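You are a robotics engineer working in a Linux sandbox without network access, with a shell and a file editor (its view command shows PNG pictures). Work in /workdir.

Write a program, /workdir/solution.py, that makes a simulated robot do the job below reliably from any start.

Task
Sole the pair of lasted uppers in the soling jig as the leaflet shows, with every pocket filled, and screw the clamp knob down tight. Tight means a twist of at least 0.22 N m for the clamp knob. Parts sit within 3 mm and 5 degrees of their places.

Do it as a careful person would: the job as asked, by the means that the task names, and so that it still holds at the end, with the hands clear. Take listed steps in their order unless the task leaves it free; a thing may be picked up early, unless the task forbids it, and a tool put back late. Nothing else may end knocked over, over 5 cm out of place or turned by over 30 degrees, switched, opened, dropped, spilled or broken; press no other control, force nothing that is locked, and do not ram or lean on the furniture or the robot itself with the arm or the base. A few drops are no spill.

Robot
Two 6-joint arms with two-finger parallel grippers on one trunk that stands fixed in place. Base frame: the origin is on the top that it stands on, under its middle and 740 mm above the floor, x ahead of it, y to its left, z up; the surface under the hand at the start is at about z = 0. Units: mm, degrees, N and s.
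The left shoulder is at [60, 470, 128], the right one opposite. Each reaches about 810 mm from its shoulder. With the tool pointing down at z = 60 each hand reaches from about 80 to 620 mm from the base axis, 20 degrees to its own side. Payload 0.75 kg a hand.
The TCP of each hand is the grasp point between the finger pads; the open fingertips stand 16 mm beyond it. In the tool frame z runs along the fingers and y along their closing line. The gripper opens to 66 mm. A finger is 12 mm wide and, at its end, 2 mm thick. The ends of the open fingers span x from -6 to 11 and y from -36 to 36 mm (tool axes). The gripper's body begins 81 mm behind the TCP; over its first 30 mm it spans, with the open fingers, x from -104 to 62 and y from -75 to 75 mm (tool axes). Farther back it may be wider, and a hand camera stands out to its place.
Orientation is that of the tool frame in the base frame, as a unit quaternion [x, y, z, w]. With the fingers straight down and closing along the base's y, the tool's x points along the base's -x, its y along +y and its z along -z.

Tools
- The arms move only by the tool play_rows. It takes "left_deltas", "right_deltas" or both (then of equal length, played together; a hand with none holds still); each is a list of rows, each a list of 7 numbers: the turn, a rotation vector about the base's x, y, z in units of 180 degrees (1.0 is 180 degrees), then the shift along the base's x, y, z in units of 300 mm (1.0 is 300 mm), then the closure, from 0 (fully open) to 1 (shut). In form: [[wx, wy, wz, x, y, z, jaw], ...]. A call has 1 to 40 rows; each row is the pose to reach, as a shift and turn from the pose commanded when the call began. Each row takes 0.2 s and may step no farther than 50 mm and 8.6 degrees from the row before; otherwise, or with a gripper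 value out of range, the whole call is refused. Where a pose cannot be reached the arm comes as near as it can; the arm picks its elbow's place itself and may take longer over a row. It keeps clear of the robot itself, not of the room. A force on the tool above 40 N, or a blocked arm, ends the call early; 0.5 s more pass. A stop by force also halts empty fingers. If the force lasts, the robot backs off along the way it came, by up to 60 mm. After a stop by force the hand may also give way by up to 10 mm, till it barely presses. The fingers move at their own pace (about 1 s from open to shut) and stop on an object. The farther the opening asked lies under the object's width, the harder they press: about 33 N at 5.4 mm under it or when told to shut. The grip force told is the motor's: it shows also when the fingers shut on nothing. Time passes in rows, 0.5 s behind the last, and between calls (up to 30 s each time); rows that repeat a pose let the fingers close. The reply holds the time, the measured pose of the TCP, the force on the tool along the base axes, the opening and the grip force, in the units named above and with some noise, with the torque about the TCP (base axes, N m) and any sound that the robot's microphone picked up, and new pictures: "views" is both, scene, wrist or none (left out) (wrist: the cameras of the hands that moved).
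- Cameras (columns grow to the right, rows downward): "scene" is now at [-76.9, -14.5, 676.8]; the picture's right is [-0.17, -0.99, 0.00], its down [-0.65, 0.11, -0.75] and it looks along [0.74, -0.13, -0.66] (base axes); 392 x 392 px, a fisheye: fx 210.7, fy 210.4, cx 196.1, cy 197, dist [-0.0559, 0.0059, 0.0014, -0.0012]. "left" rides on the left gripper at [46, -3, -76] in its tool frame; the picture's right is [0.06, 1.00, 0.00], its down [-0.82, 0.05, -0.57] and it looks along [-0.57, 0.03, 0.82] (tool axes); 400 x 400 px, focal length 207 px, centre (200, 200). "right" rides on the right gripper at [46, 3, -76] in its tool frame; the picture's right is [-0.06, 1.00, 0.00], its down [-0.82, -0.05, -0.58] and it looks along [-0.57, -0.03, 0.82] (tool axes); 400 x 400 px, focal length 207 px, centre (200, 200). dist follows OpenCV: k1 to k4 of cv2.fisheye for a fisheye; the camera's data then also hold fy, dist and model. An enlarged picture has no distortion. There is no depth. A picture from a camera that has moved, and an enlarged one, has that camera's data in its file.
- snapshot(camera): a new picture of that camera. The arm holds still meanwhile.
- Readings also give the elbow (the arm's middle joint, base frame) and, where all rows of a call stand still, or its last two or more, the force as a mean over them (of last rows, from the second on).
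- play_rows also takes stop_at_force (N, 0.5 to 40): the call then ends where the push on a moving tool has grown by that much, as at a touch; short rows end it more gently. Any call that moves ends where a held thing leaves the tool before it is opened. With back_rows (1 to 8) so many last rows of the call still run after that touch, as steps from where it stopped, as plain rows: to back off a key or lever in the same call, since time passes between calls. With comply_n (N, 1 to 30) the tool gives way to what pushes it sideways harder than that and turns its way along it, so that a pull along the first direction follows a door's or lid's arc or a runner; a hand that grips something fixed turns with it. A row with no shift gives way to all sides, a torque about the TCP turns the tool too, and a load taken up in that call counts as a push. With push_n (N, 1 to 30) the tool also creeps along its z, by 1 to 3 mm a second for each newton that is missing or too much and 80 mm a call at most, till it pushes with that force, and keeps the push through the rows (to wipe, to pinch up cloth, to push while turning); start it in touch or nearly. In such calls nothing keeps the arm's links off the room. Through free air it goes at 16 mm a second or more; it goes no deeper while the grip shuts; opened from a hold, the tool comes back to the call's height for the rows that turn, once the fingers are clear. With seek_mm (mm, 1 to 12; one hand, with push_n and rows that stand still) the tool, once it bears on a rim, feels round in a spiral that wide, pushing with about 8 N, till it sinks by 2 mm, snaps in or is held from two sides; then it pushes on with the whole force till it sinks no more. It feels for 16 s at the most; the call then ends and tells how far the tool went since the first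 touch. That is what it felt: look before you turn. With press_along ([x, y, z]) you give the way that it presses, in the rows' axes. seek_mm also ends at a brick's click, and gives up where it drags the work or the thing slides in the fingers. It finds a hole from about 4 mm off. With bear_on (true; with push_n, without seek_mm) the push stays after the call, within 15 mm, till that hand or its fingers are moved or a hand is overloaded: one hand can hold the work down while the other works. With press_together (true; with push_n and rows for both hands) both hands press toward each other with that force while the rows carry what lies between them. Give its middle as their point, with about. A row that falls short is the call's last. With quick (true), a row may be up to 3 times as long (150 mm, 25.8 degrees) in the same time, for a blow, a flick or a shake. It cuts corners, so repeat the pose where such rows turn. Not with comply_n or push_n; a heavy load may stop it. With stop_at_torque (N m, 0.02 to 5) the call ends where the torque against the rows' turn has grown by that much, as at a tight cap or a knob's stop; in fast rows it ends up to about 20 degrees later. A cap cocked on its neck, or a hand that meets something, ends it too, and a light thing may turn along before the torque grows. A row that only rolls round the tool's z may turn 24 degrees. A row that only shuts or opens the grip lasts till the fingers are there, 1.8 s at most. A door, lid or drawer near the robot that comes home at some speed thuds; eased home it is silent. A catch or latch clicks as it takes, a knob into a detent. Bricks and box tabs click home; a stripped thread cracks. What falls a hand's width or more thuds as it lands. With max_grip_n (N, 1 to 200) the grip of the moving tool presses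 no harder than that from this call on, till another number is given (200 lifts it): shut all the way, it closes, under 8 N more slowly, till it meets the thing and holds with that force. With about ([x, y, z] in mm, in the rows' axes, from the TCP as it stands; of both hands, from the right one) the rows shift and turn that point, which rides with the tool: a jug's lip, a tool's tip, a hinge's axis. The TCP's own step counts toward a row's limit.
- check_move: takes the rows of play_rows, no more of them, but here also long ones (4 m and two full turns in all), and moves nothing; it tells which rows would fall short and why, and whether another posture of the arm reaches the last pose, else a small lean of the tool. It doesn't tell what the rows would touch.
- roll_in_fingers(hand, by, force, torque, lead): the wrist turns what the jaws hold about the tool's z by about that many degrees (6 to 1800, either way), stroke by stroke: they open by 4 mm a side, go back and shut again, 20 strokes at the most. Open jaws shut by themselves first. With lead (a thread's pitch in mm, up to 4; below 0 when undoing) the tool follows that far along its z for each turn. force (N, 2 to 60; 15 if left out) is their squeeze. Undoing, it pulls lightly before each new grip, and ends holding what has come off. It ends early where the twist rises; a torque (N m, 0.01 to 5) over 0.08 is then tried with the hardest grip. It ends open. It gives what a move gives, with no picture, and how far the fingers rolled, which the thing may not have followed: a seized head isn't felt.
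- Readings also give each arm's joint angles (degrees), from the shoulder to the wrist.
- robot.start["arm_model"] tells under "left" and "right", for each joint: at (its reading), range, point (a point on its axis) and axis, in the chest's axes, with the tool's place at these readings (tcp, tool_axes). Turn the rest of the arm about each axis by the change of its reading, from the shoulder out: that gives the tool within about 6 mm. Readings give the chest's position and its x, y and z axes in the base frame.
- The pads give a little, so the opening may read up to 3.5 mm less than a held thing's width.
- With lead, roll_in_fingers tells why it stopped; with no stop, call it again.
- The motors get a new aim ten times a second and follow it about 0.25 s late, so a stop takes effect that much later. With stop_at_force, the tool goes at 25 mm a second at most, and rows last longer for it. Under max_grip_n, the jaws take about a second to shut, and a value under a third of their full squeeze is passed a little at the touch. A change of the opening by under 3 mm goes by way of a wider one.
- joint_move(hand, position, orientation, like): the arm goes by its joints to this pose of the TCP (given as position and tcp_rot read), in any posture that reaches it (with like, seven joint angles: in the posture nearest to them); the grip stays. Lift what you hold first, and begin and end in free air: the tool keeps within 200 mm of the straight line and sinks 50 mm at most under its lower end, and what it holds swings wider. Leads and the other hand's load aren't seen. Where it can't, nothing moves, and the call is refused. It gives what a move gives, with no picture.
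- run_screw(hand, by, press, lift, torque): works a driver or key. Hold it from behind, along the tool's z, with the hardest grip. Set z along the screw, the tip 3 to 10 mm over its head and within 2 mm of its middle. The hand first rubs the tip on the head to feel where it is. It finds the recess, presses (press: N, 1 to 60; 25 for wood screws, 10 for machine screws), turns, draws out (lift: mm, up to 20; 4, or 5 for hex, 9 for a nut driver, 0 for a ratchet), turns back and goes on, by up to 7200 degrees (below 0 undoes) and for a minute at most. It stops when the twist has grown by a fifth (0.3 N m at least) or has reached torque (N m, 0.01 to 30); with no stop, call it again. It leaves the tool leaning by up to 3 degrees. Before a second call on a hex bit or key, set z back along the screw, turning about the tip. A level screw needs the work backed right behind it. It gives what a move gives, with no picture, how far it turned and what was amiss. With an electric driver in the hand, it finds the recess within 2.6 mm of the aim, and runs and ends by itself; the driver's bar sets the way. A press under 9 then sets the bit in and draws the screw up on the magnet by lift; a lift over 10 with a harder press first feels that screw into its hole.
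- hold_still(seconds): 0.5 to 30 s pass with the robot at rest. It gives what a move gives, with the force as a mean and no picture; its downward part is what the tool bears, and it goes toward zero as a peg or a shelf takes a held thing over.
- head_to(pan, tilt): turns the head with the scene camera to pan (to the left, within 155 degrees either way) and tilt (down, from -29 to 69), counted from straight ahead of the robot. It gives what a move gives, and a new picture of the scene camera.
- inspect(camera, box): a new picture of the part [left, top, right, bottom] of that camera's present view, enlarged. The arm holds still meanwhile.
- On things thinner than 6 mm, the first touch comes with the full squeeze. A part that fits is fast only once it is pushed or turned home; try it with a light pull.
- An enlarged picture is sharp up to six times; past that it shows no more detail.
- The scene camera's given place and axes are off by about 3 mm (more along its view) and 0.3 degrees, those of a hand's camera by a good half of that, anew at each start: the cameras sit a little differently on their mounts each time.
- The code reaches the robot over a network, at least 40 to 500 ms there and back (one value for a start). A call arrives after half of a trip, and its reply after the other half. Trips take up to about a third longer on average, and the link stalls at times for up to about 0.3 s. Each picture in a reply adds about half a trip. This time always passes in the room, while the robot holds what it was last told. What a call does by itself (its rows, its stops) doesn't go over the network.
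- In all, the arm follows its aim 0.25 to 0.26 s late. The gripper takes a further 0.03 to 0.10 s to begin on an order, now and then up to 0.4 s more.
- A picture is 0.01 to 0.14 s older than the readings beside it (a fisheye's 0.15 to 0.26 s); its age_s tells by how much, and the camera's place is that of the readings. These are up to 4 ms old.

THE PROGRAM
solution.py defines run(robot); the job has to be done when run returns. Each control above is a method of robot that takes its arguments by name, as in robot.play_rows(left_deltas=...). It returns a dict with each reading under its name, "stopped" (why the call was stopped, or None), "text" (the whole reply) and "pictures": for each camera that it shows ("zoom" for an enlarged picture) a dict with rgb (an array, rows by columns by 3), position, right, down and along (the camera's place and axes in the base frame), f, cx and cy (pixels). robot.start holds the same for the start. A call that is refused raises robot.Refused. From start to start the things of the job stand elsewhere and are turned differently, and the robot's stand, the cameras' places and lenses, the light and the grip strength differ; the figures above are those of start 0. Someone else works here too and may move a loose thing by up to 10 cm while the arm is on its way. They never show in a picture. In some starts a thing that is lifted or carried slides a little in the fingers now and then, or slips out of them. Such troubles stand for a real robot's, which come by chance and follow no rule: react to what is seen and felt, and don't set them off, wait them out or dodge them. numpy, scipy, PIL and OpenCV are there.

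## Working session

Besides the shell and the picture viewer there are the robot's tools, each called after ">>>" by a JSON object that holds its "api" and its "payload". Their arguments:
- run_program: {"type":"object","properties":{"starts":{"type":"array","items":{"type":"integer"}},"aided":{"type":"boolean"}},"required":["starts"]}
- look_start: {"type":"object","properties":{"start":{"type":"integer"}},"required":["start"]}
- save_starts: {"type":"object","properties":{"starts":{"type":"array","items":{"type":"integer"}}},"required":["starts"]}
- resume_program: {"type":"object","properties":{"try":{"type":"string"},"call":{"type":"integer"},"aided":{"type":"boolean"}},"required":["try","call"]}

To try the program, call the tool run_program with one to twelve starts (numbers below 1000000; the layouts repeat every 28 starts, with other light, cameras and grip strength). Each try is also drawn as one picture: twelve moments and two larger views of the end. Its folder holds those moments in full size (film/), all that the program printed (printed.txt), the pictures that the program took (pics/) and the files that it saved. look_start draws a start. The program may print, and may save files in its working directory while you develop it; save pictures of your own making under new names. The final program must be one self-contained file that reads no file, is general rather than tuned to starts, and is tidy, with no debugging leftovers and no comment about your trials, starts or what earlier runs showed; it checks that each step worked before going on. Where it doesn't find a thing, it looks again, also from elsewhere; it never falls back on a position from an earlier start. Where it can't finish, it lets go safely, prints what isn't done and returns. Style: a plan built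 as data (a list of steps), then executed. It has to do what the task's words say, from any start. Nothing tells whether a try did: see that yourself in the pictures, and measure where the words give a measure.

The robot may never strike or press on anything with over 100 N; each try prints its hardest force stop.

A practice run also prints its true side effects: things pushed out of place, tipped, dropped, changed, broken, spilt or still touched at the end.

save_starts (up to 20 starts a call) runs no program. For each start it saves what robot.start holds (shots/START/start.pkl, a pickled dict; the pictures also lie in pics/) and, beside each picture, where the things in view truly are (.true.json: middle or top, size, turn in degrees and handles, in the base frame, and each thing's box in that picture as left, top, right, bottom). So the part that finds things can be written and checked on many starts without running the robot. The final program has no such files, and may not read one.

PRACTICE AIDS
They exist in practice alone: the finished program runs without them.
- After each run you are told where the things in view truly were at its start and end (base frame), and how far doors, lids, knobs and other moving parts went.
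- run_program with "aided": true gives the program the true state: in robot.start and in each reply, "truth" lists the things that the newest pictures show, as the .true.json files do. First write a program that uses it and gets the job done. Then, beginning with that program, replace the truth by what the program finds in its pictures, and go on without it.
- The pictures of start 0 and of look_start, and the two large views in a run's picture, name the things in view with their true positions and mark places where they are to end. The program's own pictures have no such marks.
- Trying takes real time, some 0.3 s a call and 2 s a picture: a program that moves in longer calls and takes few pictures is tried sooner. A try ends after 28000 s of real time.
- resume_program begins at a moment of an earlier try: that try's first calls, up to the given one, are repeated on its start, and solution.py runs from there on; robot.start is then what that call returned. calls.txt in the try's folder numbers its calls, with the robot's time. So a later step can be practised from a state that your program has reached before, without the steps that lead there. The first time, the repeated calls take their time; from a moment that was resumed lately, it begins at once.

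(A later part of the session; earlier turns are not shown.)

```bash
cd /workdir && cat src/c_arm.py src/d_shapes.py
```

```text
# ---------------------------------------------------------------- the arms

SIDES = {'left': 1, 'right': -1}
DOWN = turn('y', 180)
FULL_GAP = 66.0
CAMERA_MOUNT = {'left': twist([46.78, -2.82, -75.81, -28.09, -26.41, 83.66]),
                'right': twist([46.60, 2.91, -76.05, -26.84, -28.53, 90.24])}


class Trouble(Exception):
    """A step did not go as it should."""


class Arm:
    """One arm: its kinematics, the estimate of its errors, and moves that make up for joint friction."""

    UPPER_ARM, BEND, FOREARM, HAND = 305.85, 11.23, 300.0, 199.8
    SAG = np.array([0.0, 0.175, 0.13, 0.6, 0.4, 0.0])
    FRICTION = np.array([0.11, 1.12, 0.25, 0.14, 0.15, 0.17])
    ERROR_SPREAD = [1.5, 1.0, 1.0, 4.0, 4.0, 4.0, 9.0, 5.0, 5.0, 0.5, 0.5, 0.3, 0.06, 0.06, 0.4, 0.4]
    MOUNT_SPREAD = [1.2, 1.2, 3.0, 0.2, 0.2, 0.2]
    DRIFT_SPREAD = [0.4, 0.4, 0.4, 0.08, 0.08, 0.08]

    def __init__(self, robot, side, belief):
        self.robot, self.side, self.belief = robot, side, belief
        model = robot.start['arm_model'][side]
        self.shoulder = np.array(model['point'][1]) + np.round(robot.start['chest position'])
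        self.sense = np.array([-1, 1, 1, -1, 1, -1.0]) if model['axis'][0][2] < 0 else np.ones(6)
        self.limits = np.array(model['range'])[[0, 1, 3, 4, 5, 6]]
        self.groups = [side + ' errors', side + ' drift', side + ' mount']
        for group, spread in zip(self.groups, (self.ERROR_SPREAD, self.DRIFT_SPREAD, self.MOUNT_SPREAD)):
            belief.reset(group, spread)
        self.heading, self.bias = np.zeros(6), np.zeros(6)
        self.closure, self.synced = 0.0, False
        self.read(robot.start)
        self.aim = self.last_look = self.joints
        self.told_mount = inv(self.forward(self.joints)) @ View(robot.start['pictures'][side]).given

    # kinematics

    def frames(self, joints):
        """The elbow, the wrist and the tool, without errors."""
        q = joints * self.sense
        waist = pose(self.shoulder) @ turn('z', q[0])
        elbow = waist @ turn('y', q[1] + self.BEND) @ shift(z=self.UPPER_ARM)
        wrist = elbow @ turn('y', q[2] - self.BEND) @ shift(z=self.FOREARM) @ turn('z', q[3])
        return elbow, wrist, wrist @ turn('y', q[4]) @ turn('z', q[5]) @ shift(z=self.HAND)

    def forward(self, joints):
        return self.frames(joints)[2]

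    def inverse(self, T):
        wrist = T[:3, 3] - T[:3, 2] * self.HAND - self.shoulder
        far, a, b = norm(wrist), self.UPPER_ARM, self.FOREARM
        if not 60 < far < a + b - 0.5:
            return None
        waist = np.degrees(np.arctan2(wrist[1], wrist[0]))
        slope = np.degrees(np.arctan2(norm(wrist[:2]), wrist[2]))
        upper = slope - np.degrees(np.arccos((a * a + far * far - b * b) / (2 * a * far)))
        fore = slope + np.degrees(np.arccos((b * b + far * far - a * a) / (2 * b * far)))
        M = (turn('z', waist) @ turn('y', fore)).T[:3, :3] @ T[:3, :3]
        hand = np.degrees([np.arctan2(M[1, 2], M[0, 2]), np.arccos(np.clip(M[2, 2], -1, 1)), np.arctan2(M[2, 1], -M[2, 0])])
        return np.r_[waist, upper - self.BEND, fore - upper + self.BEND, hand] * self.sense

    def gravity(self, joints):
        """Roughly the torque (N m) that the arm's weight puts on each joint."""
        elbow, wrist, tool = self.frames(joints)
        e, w = elbow[:3, 3], wrist[:3, 3]
        hand = w + 80 * tool[:3, 2]
        levers = [0.52 * (e - self.shoulder) + 0.7 * ((e + w) / 2 - self.shoulder) + 0.9 * (hand - self.shoulder),
                  0.35 * (w - e) + 0.9 * (hand - e), 0.9 * (hand - w), 0.9 * (hand - w)]
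        axes = [elbow[:3, 1], elbow[:3, 1], wrist[:3, 2], wrist[:3, 1]]
        torques = [9.81e-3 * (lever[0] * axis[1] - lever[1] * axis[0]) for lever, axis in zip(levers, axes)]
        return np.r_[0, torques, 0] * self.sense

    def _errors(self, joints, values):
        errors = values[self.groups[0]]
        offsets = errors[:6] + np.r_[0, errors[12:], 0] * self.gravity(joints)
        return offsets, pose(self.shoulder) @ twist(errors[6:12]) @ pose(-self.shoulder), twist(values[self.groups[1]])

    def pose(self, values=None, joints=None):
        """Where the tool truly is, as far as known."""
        joints = self.joints if joints is None else joints
        offsets, base, drift = self._errors(joints, values or self.belief)
        return base @ self.forward(joints + offsets) @ drift

    def mount(self, values=None):
        return CAMERA_MOUNT[self.side] @ twist((values or self.belief)[self.groups[2]])

    def solve(self, T):
        """The joint readings that truly put the tool at T, or None."""
        _, base, drift = self._errors(self.joints, self.belief)
        joints = self.inverse(inv(base) @ T @ inv(drift))
        return None if joints is None else joints - self._errors(joints, self.belief)[0]

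    def slack(self, joints):
        """How many degrees these joints keep from their limits and from a straight elbow or wrist."""
        if joints is None:
            return -99.0
        inside = np.minimum(joints - self.limits[:, 0], self.limits[:, 1] - joints).min()
        return min(inside - 4, joints[2] - self.BEND - 10, joints[4] - 10, 100 - abs(joints[3]))

    # readings

    def read(self, reply):
        side = self.side
        joints = np.array(reply[side + '_joint angles'])[[0, 1, 3, 4, 5, 6]]
        told = pose(reply[side + '_position'], Rotation.from_quat(reply[side + '_tcp_rot']).as_matrix())
        weights = 1 / np.array([0.12, 0.12, 0.12, 0.1, 0.1, 0.1])
        miss = [untwist(inv(told) @ self.forward(joints + step)) * weights for step in np.vstack([np.zeros(6), np.eye(6) * 0.1])]
        J = (np.array(miss[1:]) - miss[0]).T / 0.1
        self.joints = joints - np.linalg.solve(J.T @ J + np.eye(6) / 0.05 ** 2, J.T @ miss[0])
        self.gap, self.grip = reply[side + '_finger_gap'], reply[side + '_finger_force']
        self.force = np.array(reply.get(side + '_mean force', reply[side + '_wrist_force']))
        self.reply = reply

    # moves

    def _aims(self, path):
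        """What to command so that the joints follow this path in spite of sag and friction."""
        before, aims = self.joints, []
        for joints in path:
            moving = np.abs(joints - before) > 0.12
            self.heading = np.where(moving, np.sign(joints - before), self.heading)
            before = np.where(moving, joints, before)
            aims.append(joints - self._lag(joints))
        return aims

    def _lag(self, joints):
        return self.SAG * self.gravity(joints) - self.FRICTION * self.heading + self.bias

    def _rows(self, aims):
        """Poses along these joint aims, close enough together for rows."""
        poses, before = [], self.aim
        for aim in aims:
            step = untwist(inv(self.forward(before)) @ self.forward(aim))
            count = int(max(norm(step[:3]) / 45, norm(step[3:]) / 8)) + 1
            poses += [before + (aim - before) * (k + 1) / count for k in range(count)]
            before = aim
        return poses

    def send(self, aims, **options):
        """Play joint aims as rows."""
        aims = self._rows(aims)
        for first in range(0, len(aims), 40):
            chunk, start = aims[first:first + 40], self.forward(self.aim)
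            rows = []
            for T in map(self.forward, chunk):
                rows.append([*(untwist(T @ inv(start))[3:] / 180), *((T[:3, 3] - start[:3, 3]) / 300), self.closure])
            self.read(self.robot.play_rows(**{self.side + '_deltas': np.array(rows).tolist()}, **options))
            self.aim = chunk[-1]
            if self.reply['stopped']:
                self.aim, self.synced = self.joints, False
                raise Trouble('the move was stopped: ' + str(self.reply['stopped']))

    def follow(self, path, learn=True, **options):
        """Go through these joint readings."""
        self.send(self._aims(path), **options)
        if learn:
            self.bias += np.clip(0.5 * (self.joints - self.aim - self._lag(self.joints)), -0.3, 0.3)

    def jump(self, joints):
        """Go by the joints, in free air; this also makes the commanded pose known."""
        aim = self._aims([joints])[0]
        T = self.forward(aim)
        like = np.insert(aim, 2, 0.0).tolist()
        self.read(self.robot.joint_move(hand=self.side, position=T[:3, 3].tolist(), like=like,
                                        orientation=Rotation.from_matrix(T[:3, :3]).as_quat().tolist()))
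        self.aim, self.synced = aim, True

    def line(self, goal, step=25.0):
        """The joints along the straight way to a true pose."""
        start = self.pose()
        way, spin = goal[:3, 3] - start[:3, 3], untwist(goal @ inv(start))[3:]
        count = int(max(norm(way) / step, norm(spin) / 6)) + 1
        shares = np.arange(1, count + 1) / count
        path = [self.solve(pose(start[:3, 3] + s * way, (twist([0, 0, 0, *(s * spin)]) @ start)[:3, :3])) for s in shares]
        if min(map(self.slack, path)) < -4:
            raise Trouble('the pose is out of reach')
        return path

    def go(self, goal, step=25.0, **options):
        self.follow(self.line(goal, step), **options)

    def settle(self, goal, across=0.6, upright=1.5, tries=6):
        """Creep toward a true pose till the tool is that near to it."""
        for _ in range(tries):
            miss = self.pose()[:3, 3] - goal[:3, 3]
            if norm(miss[:2]) <= across and abs(miss[2]) <= upright:
                break
            self.go(goal, 4.0)

    def set_gap(self, gap):
        self.closure = float(np.clip(1 - gap / FULL_GAP, 0, 1))
        self.send([self.aim])

    # pictures

    def view(self, box=None):
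        """A picture of the hand's camera, or an enlarged part of it."""
        if box is None:
            view = View(self.robot.snapshot(camera=self.side)['pictures'][self.side])
        else:
            view = View(self.robot.inspect(camera=self.side, box=[int(v) for v in box])['pictures']['zoom'])
        joints = self.inverse(view.given @ inv(self.told_mount))
        if joints is not None and np.abs(wrap(joints - self.joints)).max() < 1:
            self.joints = self.joints + wrap(joints - self.joints)
        self.belief.fade(self.groups[1], np.exp(-norm(self.joints - self.last_look) / 40), self.DRIFT_SPREAD)
        self.last_look = self.joints
        return view

    def camera(self, values=None):
        return self.pose(values) @ self.mount(values)


# ---------------------------------------------------------------- the hand, the jig and the parts

def look_of(*rgb):
    """The colour weighting that is blind to every shade of this colour, and rises toward grey."""
    colour = unit(np.array(rgb, float))
    look = 1 - colour.sum() * colour
    return tuple(look / np.abs(look).max())


def tint_of(*rgb):
    """The colour weighting that is blind to every grey, and rises away from this colour."""
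    look = np.mean(rgb) - np.array(rgb, float)
    return tuple(look / np.abs(look).max())


DARK, BRIGHT = (1 / 3, 1 / 3, 1 / 3), (-1 / 3, -1 / 3, -1 / 3)
BLUE, TEAL, GREEN, MAGENTA = (50, 95, 190), (50, 185, 145), (50, 145, 70), (165, 82, 115)
YELLOW, ORANGE, RED, PINK = (215, 180, 45), (230, 125, 40), (185, 52, 42), (215, 135, 130)

FINGERTIP = np.array([[8.4, 0.0, 17.7], [-1.3, 0.0, 16.3]])
FINGER_EDGE = np.array([[14.04, 14.82, -12], [8.41, 0.48, 17.67], [-1.23, -0.07, 16.27], [-21.52, 5.53, -40]])
FINGER_BLADE = np.vstack([FINGERTIP, FINGERTIP + [0, 2, 0], [[-26, 6, -52], [-26, 26, -52], [18, 4, -37], [18, 24, -37]]])
FINGER_ROOT = np.array([[x, y, z] for x, z in ((18, -37), (27, -43), (29, -54), (18, -80), (-26, -52), (-22, -80))
                        for y in (4.5, 27)])
FINGERS = {side: Shape(2.0).line((FINGER_EDGE * [1, side, 1])[::side], DARK, closed=False)
           .solid(np.maximum(FINGER_BLADE, [-99, 2.9, -99]) * [1, side, 1]).solid(FINGER_ROOT * [1, side, 1]) for side in (-1, 1)}
FINGER_SKIN = np.vstack([skin(FINGER_BLADE, 2.5), skin(FINGER_ROOT, 6)])
BODY_SKIN = np.vstack([skin(prism(outline, low, high), 7) for outline, low, high in (
    (rectangle(46, 152), -105, -71), (rectangle(42, 24, 43), -100, -63),
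    (rectangle(84, 46, -63), -140, -90), (circle(38, 8), -235, -105))])


def hand_points(gap):
    """Points on the hand, in the tool frame."""
    finger = FINGER_SKIN + [0, gap / 2, 0]
    return np.vstack([finger, finger * [1, -1, 1], BODY_SKIN])


Grip = namedtuple('Grip', 'x y yaw width tips cost')
Colour = namedtuple('Colour', 'hue saturation brightness')


class Kind:
    """One sort of thing, in its own frame with z = 0 at its underside.

    shapes: what the cameras see of it.  blocks: (outline, height), the room that it takes.
    grips: where the fingertips may close on it.  turns: the turns about z that leave it the same.
    colour and patch: the tint, relative to the table's, and the (outline, height) that it is found by.
    """

    def __init__(self, name, shapes, blocks, grips=(), turns=(0,), colour=None, patch=None):
        self.name, self.shapes, self.blocks, self.grips, self.turns = name, shapes, blocks, grips, turns
        self.colour, self.patch = colour, patch or blocks[0]
        self.middle = np.r_[(self.patch[0].min(0) + self.patch[0].max(0)) / 2, 0]
        self.height = max(height for _, height in blocks)
        self.skin = skin(prism(blocks[0][0], 0, 3), 7) if grips else None


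ANY_TURN, HALF_TURN = tuple(range(0, 360, 15)), (0, 180)

PLATE_TOP = 12.0
STUD_X, STUD_RADIUS, STUD_TOP = -41.4, 3.8, 151.7
HEEL_ARC = np.array([[-59.6, 86.0], [-66.8, 83.5], [-75.2, 78.0], [-80.9, 69.5], [-82.0, 62.2],
                     [-80.8, 54.8], [-76.1, 47.2], [-67.9, 41.4], [-59.8, 38.2]])
TOE_ARC = np.array([[58.6, 26.8], [68.4, 29.1], [77.0, 33.8], [83.0, 40.3], [86.2, 47.8], [86.7, 55.4],
                    [85.9, 62.2], [82.3, 69.7], [75.5, 77.0], [69.1, 81.3], [61.2, 85.4]])
JIG_LETTERS = ([[10.9, 69.5], [-10.7, 69.4], [-11.1, 53.2], [-7.3, 53.4], [-7.3, 65.1], [10.9, 65.1]],
               [[9.2, -54.2], [-9.0, -54.1], [-9.3, -57.9], [-2.1, -57.9], [-2.7, -62.8], [-9.0, -66.8], [-10.5, -72.5],
                [-2.0, -66.5], [1.0, -69.5], [4.6, -70.3], [7.8, -68.7], [9.6, -64.5]])
LEFT_SOLE = np.array([
    [-77.1, -6.8], [-73.2, -11.9], [-66.3, -16.5], [-54.7, -20.0], [-43.0, -22.4], [-30.2, -23.8], [-16.4, -25.1],
    [-2.4, -26.4], [11.6, -27.7], [25.6, -29.1], [38.9, -29.9], [48.6, -29.9], [58.7, -28.7], [66.9, -26.1],
    [73.1, -22.0], [76.7, -17.0], [78.5, -11.6], [78.7, -5.1], [77.0, 1.5], [72.9, 7.3], [65.0, 13.3], [54.1, 19.1],
    [42.6, 23.4], [30.7, 26.7], [20.5, 28.0], [11.2, 27.9], [-1.9, 26.5], [-15.8, 24.9], [-29.6, 23.8], [-42.0, 22.4],
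    [-53.3, 20.1], [-65.0, 16.8], [-73.0, 12.1], [-76.9, 7.0], [-78.5, 2.2], [-78.4, -1.9]])
SOLE_WIDTHS = ((-25, 48.5), (-12, 50.9), (0, 53.3), (12, 55.7))
OUTSOLE_FLOOR, MIDSOLE_BED, POCKET_DEPTH = 3.0, 17.0, 10.0
ROUND_POCKETS, LIGHT_POCKET, SHANK_POCKET = ((-53.95, 0.0), (40.17, 8.16), (40.17, -14.11)), (-28.1, 0.0), (4.8, 0.0)
NECK_X, NECK_TOP = -44.5, 82.3


def jig_kind():
    arcs, plate, stud = Shape(), Shape(-1.0), Shape()
    outline = rectangle(207.7, 248.1)
    blocks = [(outline, PLATE_TOP), (circle(STUD_RADIUS + 1, 12, STUD_X), STUD_TOP + 2)]
    for middle in (HEEL_ARC, TOE_ARC, mirrored(HEEL_ARC), mirrored(TOE_ARC)):
        along = unit(np.gradient(middle, axis=0))
        out = np.c_[along[:, 1], -along[:, 0]]
        blocks.append((np.vstack([middle + 4.2 * out, (middle - 4.2 * out)[::-1]]), PLATE_TOP + 6))
        for k in range(len(middle) - 1):
            m, n = middle[k:k + 2], out[k:k + 2]
            arcs.piece(np.vstack([prism(m + 4.16 * n, PLATE_TOP, PLATE_TOP + 5.86), prism(m - 4.16 * n, PLATE_TOP, PLATE_TOP + 4.16),
                                  at_height(m - 2.46 * n, PLATE_TOP + 5.86)]), look_of(*BLUE), group='arcs')
    plate.line(at_height(outline, PLATE_TOP), DARK, True, 0.5).solid(prism(outline, -5, PLATE_TOP))
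    for x, y in rectangle(188, 228):
        plate.piece(prism(circle(4.83, 6, x, y), PLATE_TOP, PLATE_TOP + 1.5), DARK)
    for letter in JIG_LETTERS:
        plate.line(at_height(letter, PLATE_TOP), DARK)
    rod = prism(circle(STUD_RADIUS, 16, STUD_X), PLATE_TOP, STUD_TOP)
    return Kind('jig', [arcs, plate, stud.piece(rod, DARK, True).solid(rod)], blocks)


def leaflet_kind(lean=0.53):
    """The leaflet leans back from its lower edge, whose middle is its origin."""
    corners = np.array([[262 * lean, 210, 264], [0, 210, 2], [0, -210, 2], [262 * lean, -210, 264]])
    sheet = Shape().line(corners, BRIGHT, closed=False).solid(np.vstack([corners, corners + [20, 0, 0]]))
    steps = [(rectangle(196 - z * lean, 424, 97 + z * lean / 2), z + 10) for z in range(0, 260, 10)]
    return Kind('leaflet', [sheet], steps)


def sided(side, points):
    return np.array(points, float) if side == 'left' else mirrored(points)


def sole_grips(extra, tips):
    return [Grip(x, 0, yaw, width + extra, tips, abs(x) / 25) for x, width in SOLE_WIDTHS for yaw in HALF_TURN]


def outsole_kind(side):
    outline = sided(side, grown(LEFT_SOLE, 0.94))
    inner, body = grown(outline, -2.7), prism(outline, 0.8, 8.5)
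    shape = Shape(0.5).piece(body, look_of(*MAGENTA)).line(at_height(inner, 6.6), DARK, weight=0.5).solid(prism(outline, 0, 7))
    return Kind(side + ' outsole', [shape], [(outline, OUTSOLE_FLOOR), (band(outline, inner), 9)], sole_grips(1.9, 2.5),
                colour=Colour(28, 0.22, (-1.6, 0.2)), patch=(outline, 6))


def midsole_kind(side):
    outline = sided(side, LEFT_SOLE)
    inner, shape = grown(outline, -3.17), Shape(-0.3)
    for pocket in [circle(9.55, 20, *centre) for centre in ROUND_POCKETS] + [rectangle(19.1, 26.9, *LIGHT_POCKET),
                                                                             rectangle(34.9, 15.0, *SHANK_POCKET)]:
        shape.line(at_height(sided(side, pocket), MIDSOLE_BED), DARK)
    shape.line(at_height(inner, 22.8), DARK, weight=0.5).line(at_height(outline, 22.8), BRIGHT)
    shape.solid(prism(grown(outline, 0.5), -1, MIDSOLE_BED - 2.5))
    return Kind(side + ' midsole', [shape], [(outline, MIDSOLE_BED), (band(outline, inner), 22.8)], sole_grips(0, 13),
                colour=Colour(None, 0.3, (0.08, 2.0)), patch=(outline, 18))


def upper_kind(side):
    base, neck = sided(side, grown(LEFT_SOLE, -4)), oval(38.6, 18.4, 2.87, NECK_X)
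    peg = np.vstack([prism(neck, 50, NECK_TOP - 1.6), at_height(grown(neck, -1.6), NECK_TOP)])
    ring, angle = oval(49.8, 25.1, 2.3, -45.7, 16), np.arange(16) * np.pi / 8
    rise = 55.5 + 2.2 * np.cos(angle) + 5.3 * np.cos(2 * angle)
    collar = np.vstack([np.c_[grown(ring, 3 * c), rise + 3 * s] for c, s in circle(1.0, 12)[[-2, -1, 0, 1, 2, 3]]])
    strap = ([[-16.9, 17.5, 46.3], [-9.7, 8.6, 55.3], [-8.0, 0, 57.4], [-10.0, -9.0, 55.0], [-17.7, -17.5, 45.3]],
             [[-2.7, -18.2, 41.0], [3.5, -9.7, 48.4], [5.1, 0, 50.3], [3.6, 9.2, 48.5], [-2.6, 18.6, 41.7]])
    toe = sided(side, [[49.8, -24.9, 13.0], [60.8, -20.8, 14.9], [68.5, -15.4, 15.1], [70.8, -8.5, 14.9],
                       [69.2, -0.4, 14.8], [63.3, 6.2, 14.7], [52.8, 13.6, 14.3]])
    bulk = np.vstack([prism(base, 1, 10), toe, collar, *strap, [[-73, 0, 30], [-62, 14, 30], [-62, -14, 30]]])
    top = Shape(1).piece(peg, look_of(*TEAL), group='neck').piece(np.c_[grown(ring, -2.1), rise], tint_of(*TEAL), group='neck', weight=0.3).solid(peg)
    body = Shape(1).piece(collar, tint_of(*PINK), weight=0.5).line(toe, DARK, closed=False).solid(bulk - [0, 0, 4])
    body.piece(prism(base, 1, 8), DARK, True, 'body', 0.5).piece(bulk, DARK, group='body', weight=0)
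    for edge in strap:
        body.line(edge, BRIGHT, closed=False)
    blocks = [(base, 24), (oval(120, 48, 3, -16), 42), (oval(84, 38, 3, -34), 58), (grown(ring, 3), 64), (neck, NECK_TOP)]
    return Kind('lasted ' + side + ' upper', [top, body], blocks, [Grip(NECK_X, 0, yaw, 18.4, 67, 0) for yaw in HALF_TURN],
                colour=Colour(-173, 0.5, (-1.6, 0.4)), patch=(grown(neck, 3), 75))


def block_kind(name, outline, height, bevel, rgb, colour, turns, tips, hole=0.0):
    """A part that is one bevelled prism, held across its middle."""
    body = bevelled(outline, height, bevel)
    shape = Shape(0.3).piece(body, look_of(*rgb) if rgb else DARK).solid(body)
    if rgb:
        shape.line(at_height(grown(outline, -bevel / 4), height - bevel / 2), tint_of(*rgb), weight=0.5)
    if hole:
        shape.line(at_height(circle(hole), height - 0.5), DARK)
    length, width = np.ptp(outline, axis=0)
    grips = [Grip(0, 0, 0, width, tips, 0)]
    if turns == HALF_TURN and length < 40:
        grips.append(Grip(0, 0, 90, length, tips, 0))
    return Kind(name, [shape], [(outline, height)], grips, turns, colour)


JIG, LEAFLET = jig_kind(), leaflet_kind()
OUTSOLE, MIDSOLE, UPPER = ({side: make(side) for side in SIDES} for make in (outsole_kind, midsole_kind, upper_kind))
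SHANK = block_kind('arch shank', rectangle(33.8, 13.9), 10, 0.45, BLUE, Colour(124, 0.45, (-2, 0.3)), HALF_TURN, 4.5)
LIGHT = block_kind('heel light', rectangle(17.8, 25.7), 10, 0.7, GREEN, Colour(-143, 0.35, (-2, 0.3)), HALF_TURN, 4.5)
PAD = block_kind('cushion pad', circle(8.93), 10, 1.0, ORANGE, Colour(-57, 0.45, (-1.5, 0.4)), ANY_TURN, 4.5)
CAP = block_kind('press cap', oval(48.6, 28.3, 2.67), 18, 1.0, RED, Colour(-5, 0.5, (-2, 0.2)), HALF_TURN, 5)
BAR = block_kind('press bar', rectangle(155.5, 27.6), 12, 0.3, YELLOW, Colour(-84, 0.55, (-1.2, 0.6)), HALF_TURN, 2.5, 4.7)
KNOB = block_kind('clamp knob', circle(18), 18, 1.0, None, Colour(None, 0.4, (-4, -0.55)), ANY_TURN, 5, 4.4)
```

```bash
cd /workdir && cat src/e_scene.py src/f_plan.py
```

```text
# ---------------------------------------------------------------- where things are

class Thing:
    """Something in the scene. It rides on its parent (an arm or another thing), or lies on the table."""

    def __init__(self, belief, name, kind):
        self.belief, self.name, self.kind = belief, name, kind
        self.parent, self.known, self.done = None, False, False

    def put(self, T, spread, parent=None, pivot=np.eye(4)):
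        """Take it to be at T in its parent's frame, give or take the spread about the pivot."""
        self.parent, self.known, self.before, self.after = parent, True, T @ pivot, inv(pivot)
        self.belief.reset(self.name, spread)

    def local(self, values=None):
        return self.before @ twist((values or self.belief)[self.name]) @ self.after

    def pose(self, values=None):
        return self.local(values) if self.parent is None else self.parent.pose(values) @ self.local(values)

    def lineage(self):
        return [self] + (self.parent.lineage() if isinstance(self.parent, Thing) else [])

    def loosen(self, spread):
        self.belief.loosen(self.name, spread)


def lying(across, yaw):
    """The spread of something that lies flat."""
    return [across, across, 0.1, 0.05, 0.05, yaw]


def free(along, about):
    return [along] * 3 + [about] * 3


class Ground:
    """The height of everything on the table, and the same widened by several margins."""

    CORNER, SIZE = np.array([-200, -850]), np.array([1100, 1700])
    MARGINS = (0, 1, 2, 3, 4, 6, 8, 11, 15)

    def __init__(self, blocks):
        level = np.zeros(self.SIZE, np.uint8)
        for outline, height in sorted(blocks, key=lambda block: block[1]):
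            corners = np.round((outline - self.CORNER)[:, ::-1] * 8).astype(np.int32)
            cv2.fillPoly(level, [corners], int(np.clip(height, 0, 255)), shift=3)
        levels = [level]
        for step in np.diff(self.MARGINS):
            shape = cv2.MORPH_RECT if len(levels) == 2 else cv2.MORPH_ELLIPSE
            levels.append(cv2.dilate(levels[-1], cv2.getStructuringElement(shape, (2 * step + 1,) * 2)))
        self.levels = np.dstack(levels)

    def room(self, points):
        """The widest margin that all these points keep; -1 if one of them strikes something."""
        i, j = np.clip(np.round(points[:, :2] - self.CORNER).astype(int), 0, self.SIZE - 1).T
        clear = np.all(self.levels[i, j] <= np.minimum(points[:, 2:], 254), 0).sum()
        return self.MARGINS[clear - 1] if clear else -1


class Overhead:
    """Pictures from one place, laid on the table's plane, in tints relative to the table's own."""

    STEP, CORNER, SIZE = 2.0, np.array([-60, -680]), (440, 680)

    def __init__(self, views, cameras, screens):
        self.eye = cameras[0][:3, 3]
        points = at_height(self.CORNER + self.STEP * np.indices(self.SIZE).reshape(2, -1).T, 0)
        rgb, inside = np.zeros((*self.SIZE, 3), np.float32), np.zeros(self.SIZE)
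        for view, camera in zip(views, cameras):
            pixels = view.pixels(carry(inv(camera), points)).reshape(*self.SIZE, 2)
            depth = np.minimum(pixels, view.size - 1 - pixels).min(2)
            better = depth > inside
            rgb[better], inside[better] = view.colours(pixels)[better], depth[better]
        valid = (inside > 0).astype(np.uint8)
        for points in screens:
            cv2.fillConvexPoly(valid, cv2.convexHull(self.cells(points)[:, ::-1].astype(np.int32)), 0)
        table = np.median(rgb[valid > 0], 0)
        tint = np.log((np.where(valid[..., None], rgb, table) + 8) / (table + 8))
        red, blue = tint[..., 0] - tint[..., 1], tint[..., 2] - tint[..., 1]
        self.hue, self.saturation = np.degrees(np.arctan2(blue, red)), np.hypot(red, blue)
        level = tint.mean(2)
        around = cv2.medianBlur(np.clip(128 + 100 * level, 0, 255).astype(np.uint8), 61) / 100 - 1.28
        self.brightness = level - np.clip(around, -0.3, 0.3)

    def cells(self, points):
        """Where points in the room show in the grid."""
        below = self.eye[:2] + (points[:, :2] - self.eye[:2]) * self.eye[2] / np.maximum(self.eye[2] - points[:, 2:], 20)
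        return (below - self.CORNER) / self.STEP

    def places(self, kind, count):
        """The likeliest (x, y, yaw) for the patch of a kind's colour."""
        colour, (outline, height) = kind.colour, kind.patch
        mask = (self.brightness > colour.brightness[0]) & (self.brightness < colour.brightness[1])
        if colour.hue is None:
            mask &= self.saturation < colour.saturation
        else:
            mask &= (self.saturation > colour.saturation) & (np.abs(wrap(self.hue - colour.hue)) < 20)
        nearer = 1 - height / self.eye[2]
        outline = (outline - kind.middle[:2]) / nearer / self.STEP
        half = int(norm(outline).max()) + 9
        yaws = [0] if kind.turns == ANY_TURN else range(0, 180, 12)
        answers = []
        for yaw in yaws:
            inner = np.zeros((2 * half + 1,) * 2, np.float32)
            cv2.fillPoly(inner, [np.round(outline @ turn('z', -yaw)[:2, :2] + half)[:, ::-1].astype(np.int32)], 1)
            ring = cv2.dilate(inner, np.ones((15, 15))) - cv2.dilate(inner, np.ones((7, 7)))
            answers.append(cv2.filter2D(mask.astype(np.float32), -1, inner / inner.sum() - ring / ring.sum()))
        best, which = np.max(answers, 0), np.argmax(answers, 0)
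        found = []
        while len(found) < count and best.max() > 0.12:
            i, j = np.unravel_index(best.argmax(), best.shape)
            xy = self.eye[:2] + (self.CORNER + self.STEP * np.array([i, j]) - self.eye[:2]) * nearer
            if abs(xy[1]) < np.interp(xy[0], [0, 60, 150, 220], [380, 380, 540, 640]) and norm(xy) > 55:
                found.append((*xy, yaws[which[i, j]]))
            cv2.circle(best, (int(j), int(i)), int(0.8 * (half - 9)) + 5, 0, -1)
        return found


def fisheye_pixels(picture, points):
    lens = np.array([[picture['f'], 0, picture['cx']], [0, picture['fy'], picture['cy']], [0, 0, 1.0]])
    seen = carry(inv(View(picture).given), points)[None]
    return cv2.fisheye.projectPoints(seen, np.zeros(3), np.zeros(3), lens, np.array(picture['dist'], float))[0][0]


def in_sight(view, camera, thing):
    seen = carry(inv(camera) @ thing.pose(), thing.kind.shapes[0].points)
    pixels = view.pixels(seen)
    return np.any((seen[:, 2] > 20) & np.all((pixels > -30) & (pixels < view.size + 30), 1))


def merit(fit):
    return np.dot(fit.scores, fit.counts) / max(sum(fit.counts), 1)


class Scene:
    """The jig, the leaflet and the parts, as the cameras find them."""

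    WALL = 320.0

    def __init__(self, robot, belief, kinds):
        self.robot, self.belief = robot, belief
        self.jig, self.leaflet = Thing(belief, 'jig', JIG), Thing(belief, 'leaflet', LEAFLET)
        self.parts = [Thing(belief, f'{kind.name} {number}', kind) for number, kind in enumerate(kinds)]
        belief.reset('head', [3, 3, 4, 0.3, 0.3, 0.3])

    def things(self):
        return [thing for thing in [self.jig, self.leaflet] + self.parts if thing.known]

    def loose(self, kind=None):
        return [part for part in self.parts if not part.done and kind in (None, part.kind)]

    def ground(self, without=None):
        blocks = [(circle(52), 20), (circle(36), 255), (rectangle(400, 1700, self.jig.pose()[0, 3] + self.WALL + 200), 255)]
        for y in (-470, 470):
            blocks += [(circle(116, 16, 60, y), 22), (circle(80, 16, 60, y), 170)]
        for thing in self.things():
            if thing is not without:
                T = thing.pose()
                blocks += [(carry(T, at_height(outline, 0))[:, :2], T[2, 3] + height + 0.3) for outline, height in thing.kind.blocks]
        return Ground(blocks)

    # from the head

    def tiles(self):
        """Enlarged pictures of the whole table."""
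        picture = self.robot.head_to(pan=0, tilt=60)['pictures']['scene']
        views = []
        for x in (170, 520):
            for y in (-370, 0, 370):
                corners = fisheye_pixels(picture, at_height(rectangle(370, 390, x, y), 0))
                middle, half = (corners.min(0) + corners.max(0)) / 2, np.ptp(corners, axis=0).max() / 2
                box = [int(v) for v in (*(middle - half), *(middle + half))]
                views.append(View(self.robot.inspect(camera='scene', box=box)['pictures']['zoom']))
        return views

    @staticmethod
    def head_camera(view, values):
        return view.given @ twist(values['head'])

    def match(self, kind, views, camera_of, start, spread, search=0, reaches=(6, 3, 2)):
        """Lay a kind on the edges near a flat pose: the pose found, and the fit."""
        backs = [inv(camera_of(view, self.belief)) for view in views]

        def layout_of(x):
            T = start @ flat(x[0], x[1], 0, x[2])
            return [(view, shape, back @ T, True) for view, back in zip(views, backs) for shape in kind.shapes]

        x, information = np.zeros(3), prior(spread)
        if search:
            x, _ = coarse_fit(layout_of, x, information + prior(1e3, 1e3, 0.1), search)
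        fit = Fit(layout_of, x, information, reaches)
        return start @ flat(fit.x[0], fit.x[1], 0, fit.x[2]), fit

    def settle_in(self, thing, T, views, camera_of, groups):
        """Enter a thing that was found at T into the belief."""
        thing.put(T, lying(20, 10))
        self.belief.accept(self.belief.fit(groups + [thing.name], lambda values: [
            (view, shape, inv(camera_of(view, values)) @ thing.pose(values), True)
            for view in views for shape in thing.kind.shapes], (2,)))
        thing.loosen(lying(0.6, 0.2 if thing is self.jig else 1.5))

    def find_fixtures(self, views):
        def best(thing, views, starts, spread, search):
            found = [self.match(thing.kind, views, self.head_camera, start, spread, search, (10, 5, 3, 2)) for start in starts]
            T, fit = max(found, key=lambda pair: np.dot(pair[1].scores, pair[1].counts))
            if merit(fit) < 0.45:
                raise Trouble(f'the {thing.name} was not found')
            self.settle_in(thing, T, views, self.head_camera, [])

        best(self.jig, views[4:5], [flat(370, 0, 0, yaw) for yaw in range(-12, 13, 4)], [80, 80, 8], 120)
        behind = [self.jig.pose() @ shift(x, y) for x in (130, 142, 160) for y in range(-120, 121, 15)]
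        best(self.leaflet, views[3:], behind, [30, 60, 4], 0)

    def find_parts(self, views, camera_of, groups, wanted):
        """Look for these parts on the table, the tall ones first; those that are not seen become unknown."""
        cameras = [camera_of(view, self.belief) for view in views]
        for part in wanted:
            part.known = False
        for batch in ([part for part in wanted if (part.kind.height > 50) == tall] for tall in (True, False)):
            screens = [carry(thing.pose(), np.vstack([shape.points for shape in thing.kind.shapes]))
                       for thing in self.things() if thing is not self.jig]
            overhead, sightings = Overhead(views, cameras, screens), []
            for kind in {part.kind.name: part.kind for part in batch}.values():
                for x, y, yaw in overhead.places(kind, sum(part.kind.colour == kind.colour for part in batch) + 2):
                    sightings.append((*self.sighting(kind, x, y, yaw, views, cameras, camera_of), kind))
            for score, T, view, kind in sorted(sightings, key=lambda sighting: -sighting[0]):
                taken = [carry(part.pose(), part.kind.middle) for part in self.parts if part.known]
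                missing = [part for part in batch if part.kind is kind and not part.known]
                if score > 0.5 and missing and all(norm(carry(T, kind.middle) - other) > 12 for other in taken):
                    self.settle_in(missing[0], T, [view], camera_of, groups)

    def sighting(self, kind, x, y, yaw, views, cameras, camera_of):
        """How well a kind fits round a patch of its colour, its pose there, and the view that shows it."""
        centred = [np.abs(view.pixels(carry(inv(camera), [[x, y, kind.patch[1]]]))[0] - view.size / 2).max()
                   for view, camera in zip(views, cameras)]
        view = views[np.argmin(centred)]
        back = shift(*-kind.middle)
        extra = range(0, 360, 24) if kind.height > 50 else HALF_TURN if len(kind.turns) == 1 else (0,)
        found = [self.match(kind, [view], camera_of, flat(x, y, 0, yaw + e) @ back, [8, 8, 12], 10) for e in extra]
        T, _ = max(found, key=lambda pair: merit(pair[1]))
        found += [self.match(kind, [view], camera_of, T @ offset, [8, 8, 12])
                  for offset in (shift(), shift(x=-4), shift(x=4), shift(y=-3), shift(y=3))]
        T, fit = max(found, key=lambda pair: merit(pair[1]))
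        return merit(fit), T, view

    # from a hand

    def look(self, arm, view, focus, search=0, guesses=({},), reaches=(8, 4, 2), near=130):
        """Fit the things in focus, their neighbours and the fingers to a picture of the hand's camera.

        The fit has a score and a count of edge samples for each thing.
        """
        camera = arm.camera()
        others = [thing for thing in self.things() if thing not in focus and in_sight(view, camera, thing)]
        centre = arm.pose()[:2, 3]
        tracked = focus + [thing for thing in others if thing is self.jig or
                           thing is not self.leaflet and norm(thing.pose()[:2, 3] - centre) < near]
        covers = [thing for thing in others if thing not in tracked]
        fingers = [(FINGERS[side], shift(y=side * arm.gap / 2)) for side in (-1, 1)]

        def layout_from(values):
            back, hand = inv(arm.camera(values)), inv(arm.mount(values))
            return ([(view, shape, T, thing in tracked) for thing in tracked + covers
                     for T in [back @ thing.pose(values)] for shape in thing.kind.shapes]
                    + [(view, shape, hand @ T, False) for shape, T in fingers])

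        names = list(dict.fromkeys(member.name for thing in tracked for member in thing.lineage()))
        fit = self.belief.fit(arm.groups + names, layout_from, reaches, search, guesses)
        owners = np.array([number for number, thing in enumerate(tracked) for _ in thing.kind.shapes])
        counts, hits = (np.bincount(owners, weights) for weights in (fit.counts, np.multiply(fit.counts, fit.scores)))
        fit.count, fit.score = dict(zip(tracked, counts)), dict(zip(tracked, hits / np.maximum(counts, 1)))
        return fit


# ---------------------------------------------------------------- choosing grips and ways

Grasp = namedtuple('Grasp', 'tool width cost')
Choice = namedtuple('Choice', 'cost arm grasp pick_turn place_turn')
LEANS = (0, -6, 6, -12, 12, -20, 20, -28, 28)


def grasps(kind):
    """The tool poses, in a kind's own frame, that it can be held with."""
    result = []
    for grip in kind.grips:
        for lean in LEANS:
            R = turn('z', grip.yaw) @ DOWN @ turn('y', lean)
            tips = carry(R, FINGERTIP)
            middle = [*tips.mean(0)[:2], tips[:, 2].min()]
            tool = shift(grip.x, grip.y, grip.tips) @ shift(*np.negative(middle)) @ R
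            result.append(Grasp(tool, grip.width, grip.cost + (lean / 15) ** 2))
    return result


def station_cost(arm, ground, points, T, rise):
    """How awkward it is for the tool to come down to T from that much higher."""
    slack = arm.slack(arm.solve(T))
    if slack < 0:
        return np.inf
    room = ground.room(carry(T, points))
    if room < 0:
        return np.inf
    slack = min(slack, arm.slack(arm.solve(shift(z=rise) @ T)))
    return 12 / (1 + room) + 20 / (4 + slack) if slack >= 0 else np.inf


def stations(arm, ground, kind, T, rise, chosen=None):
    """For each grasp of a part at T: its least cost over the part's turns, and that turn."""
    result = []
    for grasp in chosen or grasps(kind):
        points = hand_points(grasp.width + 5)
        result.append(min((station_cost(arm, ground, points, T @ turn('z', t) @ grasp.tool, rise), t) for t in kind.turns))
    return result


def best_choice(arm, kind, picks, places, chosen=None):
    return min((Choice(grasp.cost + pick[0] + place[0], arm, grasp, pick[1], place[1])
                for grasp, pick, place in zip(chosen or grasps(kind), picks, places)), key=lambda choice: choice.cost)


def cheapest(kind, costs, count=4):
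    """The few grasps that suit a station best, with their entries."""
    pairs = sorted(zip(grasps(kind), costs), key=lambda pair: pair[0].cost + pair[1][0])[:count]
    return [grasp for grasp, _ in pairs], [entry for _, entry in pairs]


def relay(arms, ground, part, picks, places):
    """The best way to move a part to a free spot from which it can be put in its place: (cost, choice, spot)."""
    kind, best = part.kind, (np.inf, None, None)
    first = min(arms, key=lambda arm: min(picks[arm]))
    second = min(arms, key=lambda arm: min(places[arm]))
    first_grasps, first_picks = cheapest(kind, picks[first])
    second_grasps, second_places = cheapest(kind, places[second])
    middle = (first.shoulder[1] + second.shoulder[1]) * 0.3
    spots = sorted(((x, y) for x in range(110, 440, 30) for y in range(-420, 421, 30)), key=lambda p: np.hypot(p[0] - 200, p[1] - middle))
    yaws = [0] if kind.turns == ANY_TURN else range(0, 360 // len(kind.turns), 45)
    margin, tried = skin(prism(grown(kind.blocks[0][0], 6), 1, 3), 6), 0
    for spot in (flat(x, y, 0, yaw) for x, y in spots for yaw in yaws):
        if ground.room(carry(spot, margin)) < 11:
            continue
        choice = best_choice(first, kind, first_picks, stations(first, ground, kind, spot, 30, first_grasps), first_grasps)
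        onward = best_choice(second, kind, stations(second, ground, kind, spot, 30, second_grasps), second_places, second_grasps)
        best = min(best, (choice.cost + onward.cost, choice, spot), key=lambda entry: entry[0])
        tried += 1
        if tried >= 12 * len(yaws):
            break
    return best


def raised(arm, T, height, pull=0.0):
    """The joints for the tool at least this high above T, drawn toward the shoulder as far as it takes."""
    toward = np.r_[unit(arm.shoulder[:2] - T[:2, 3]), 0]
    for extra in range(0, 200, 10):
        joints = arm.solve(shift(*(toward * (pull + extra))) @ shift(z=max(0.0, height - T[2, 3])) @ T)
        if arm.slack(joints) >= -2:
            return joints
    return None


def between(arm, a, b):
    """Evenly spaced joints from a (left out) to b."""
    tools = [arm.forward(a + (b - a) * share) for share in np.linspace(0, 1, 7)]
    steps = np.array([untwist(inv(one) @ other) for one, other in zip(tools, tools[1:])])
    count = int(6 * max(norm(steps[:, :3]).max() / 38, norm(steps[:, 3:]).max() / 7)) + 1
    return [a + (b - a) * (k + 1) / count for k in range(count)]


def route(arm, ground, points, goal):
    """The lowest way to these joints on which the points (tool frame) keep clear of everything."""
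    start, end = arm.pose(), arm.pose(joints=goal)
    ends = [carry(T, points[::40]) for T in (start, end)]
    best, lowest = (-np.inf, None), min(start[2, 3], end[2, 3])
    ways = [(height, pull) for height in (0, 90, 120, 150, 180, 215, 250, 300) for pull in (0, 70, 150) if not 0 < height < lowest]
    for height, pull in sorted(ways, key=lambda way: way[0] + way[1]):
        corners = [arm.joints, raised(arm, start, height, pull), raised(arm, end, height, pull), goal]
        if any(corner is None for corner in corners):
            continue
        path = [joints for a, b in zip(corners, corners[1:]) if norm(a - b) > 0.3 for joints in between(arm, a, b) + [b]] or [goal]
        spare = 0.0
        for a, b in zip([arm.joints] + path, path):
            for share in (0.33, 0.67, 1.0):
                T = arm.pose(joints=a + (b - a) * share)
                away = min(norm(carry(T, points[::40]) - there).max() for there in ends)
                need = np.clip((away - 12) / 4, 0, 15)
                if need:
                    spare = min(spare, ground.room(carry(shift(z=-need) @ T, points)) - min(need, 11))
            if spare <= best[0]:
                break
        if spare > -1:
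            return path
        best = max(best, (spare, path), key=lambda entry: entry[0])
    if best[0] < -7:
        raise Trouble('there is no clear way')
    return best[1]
```

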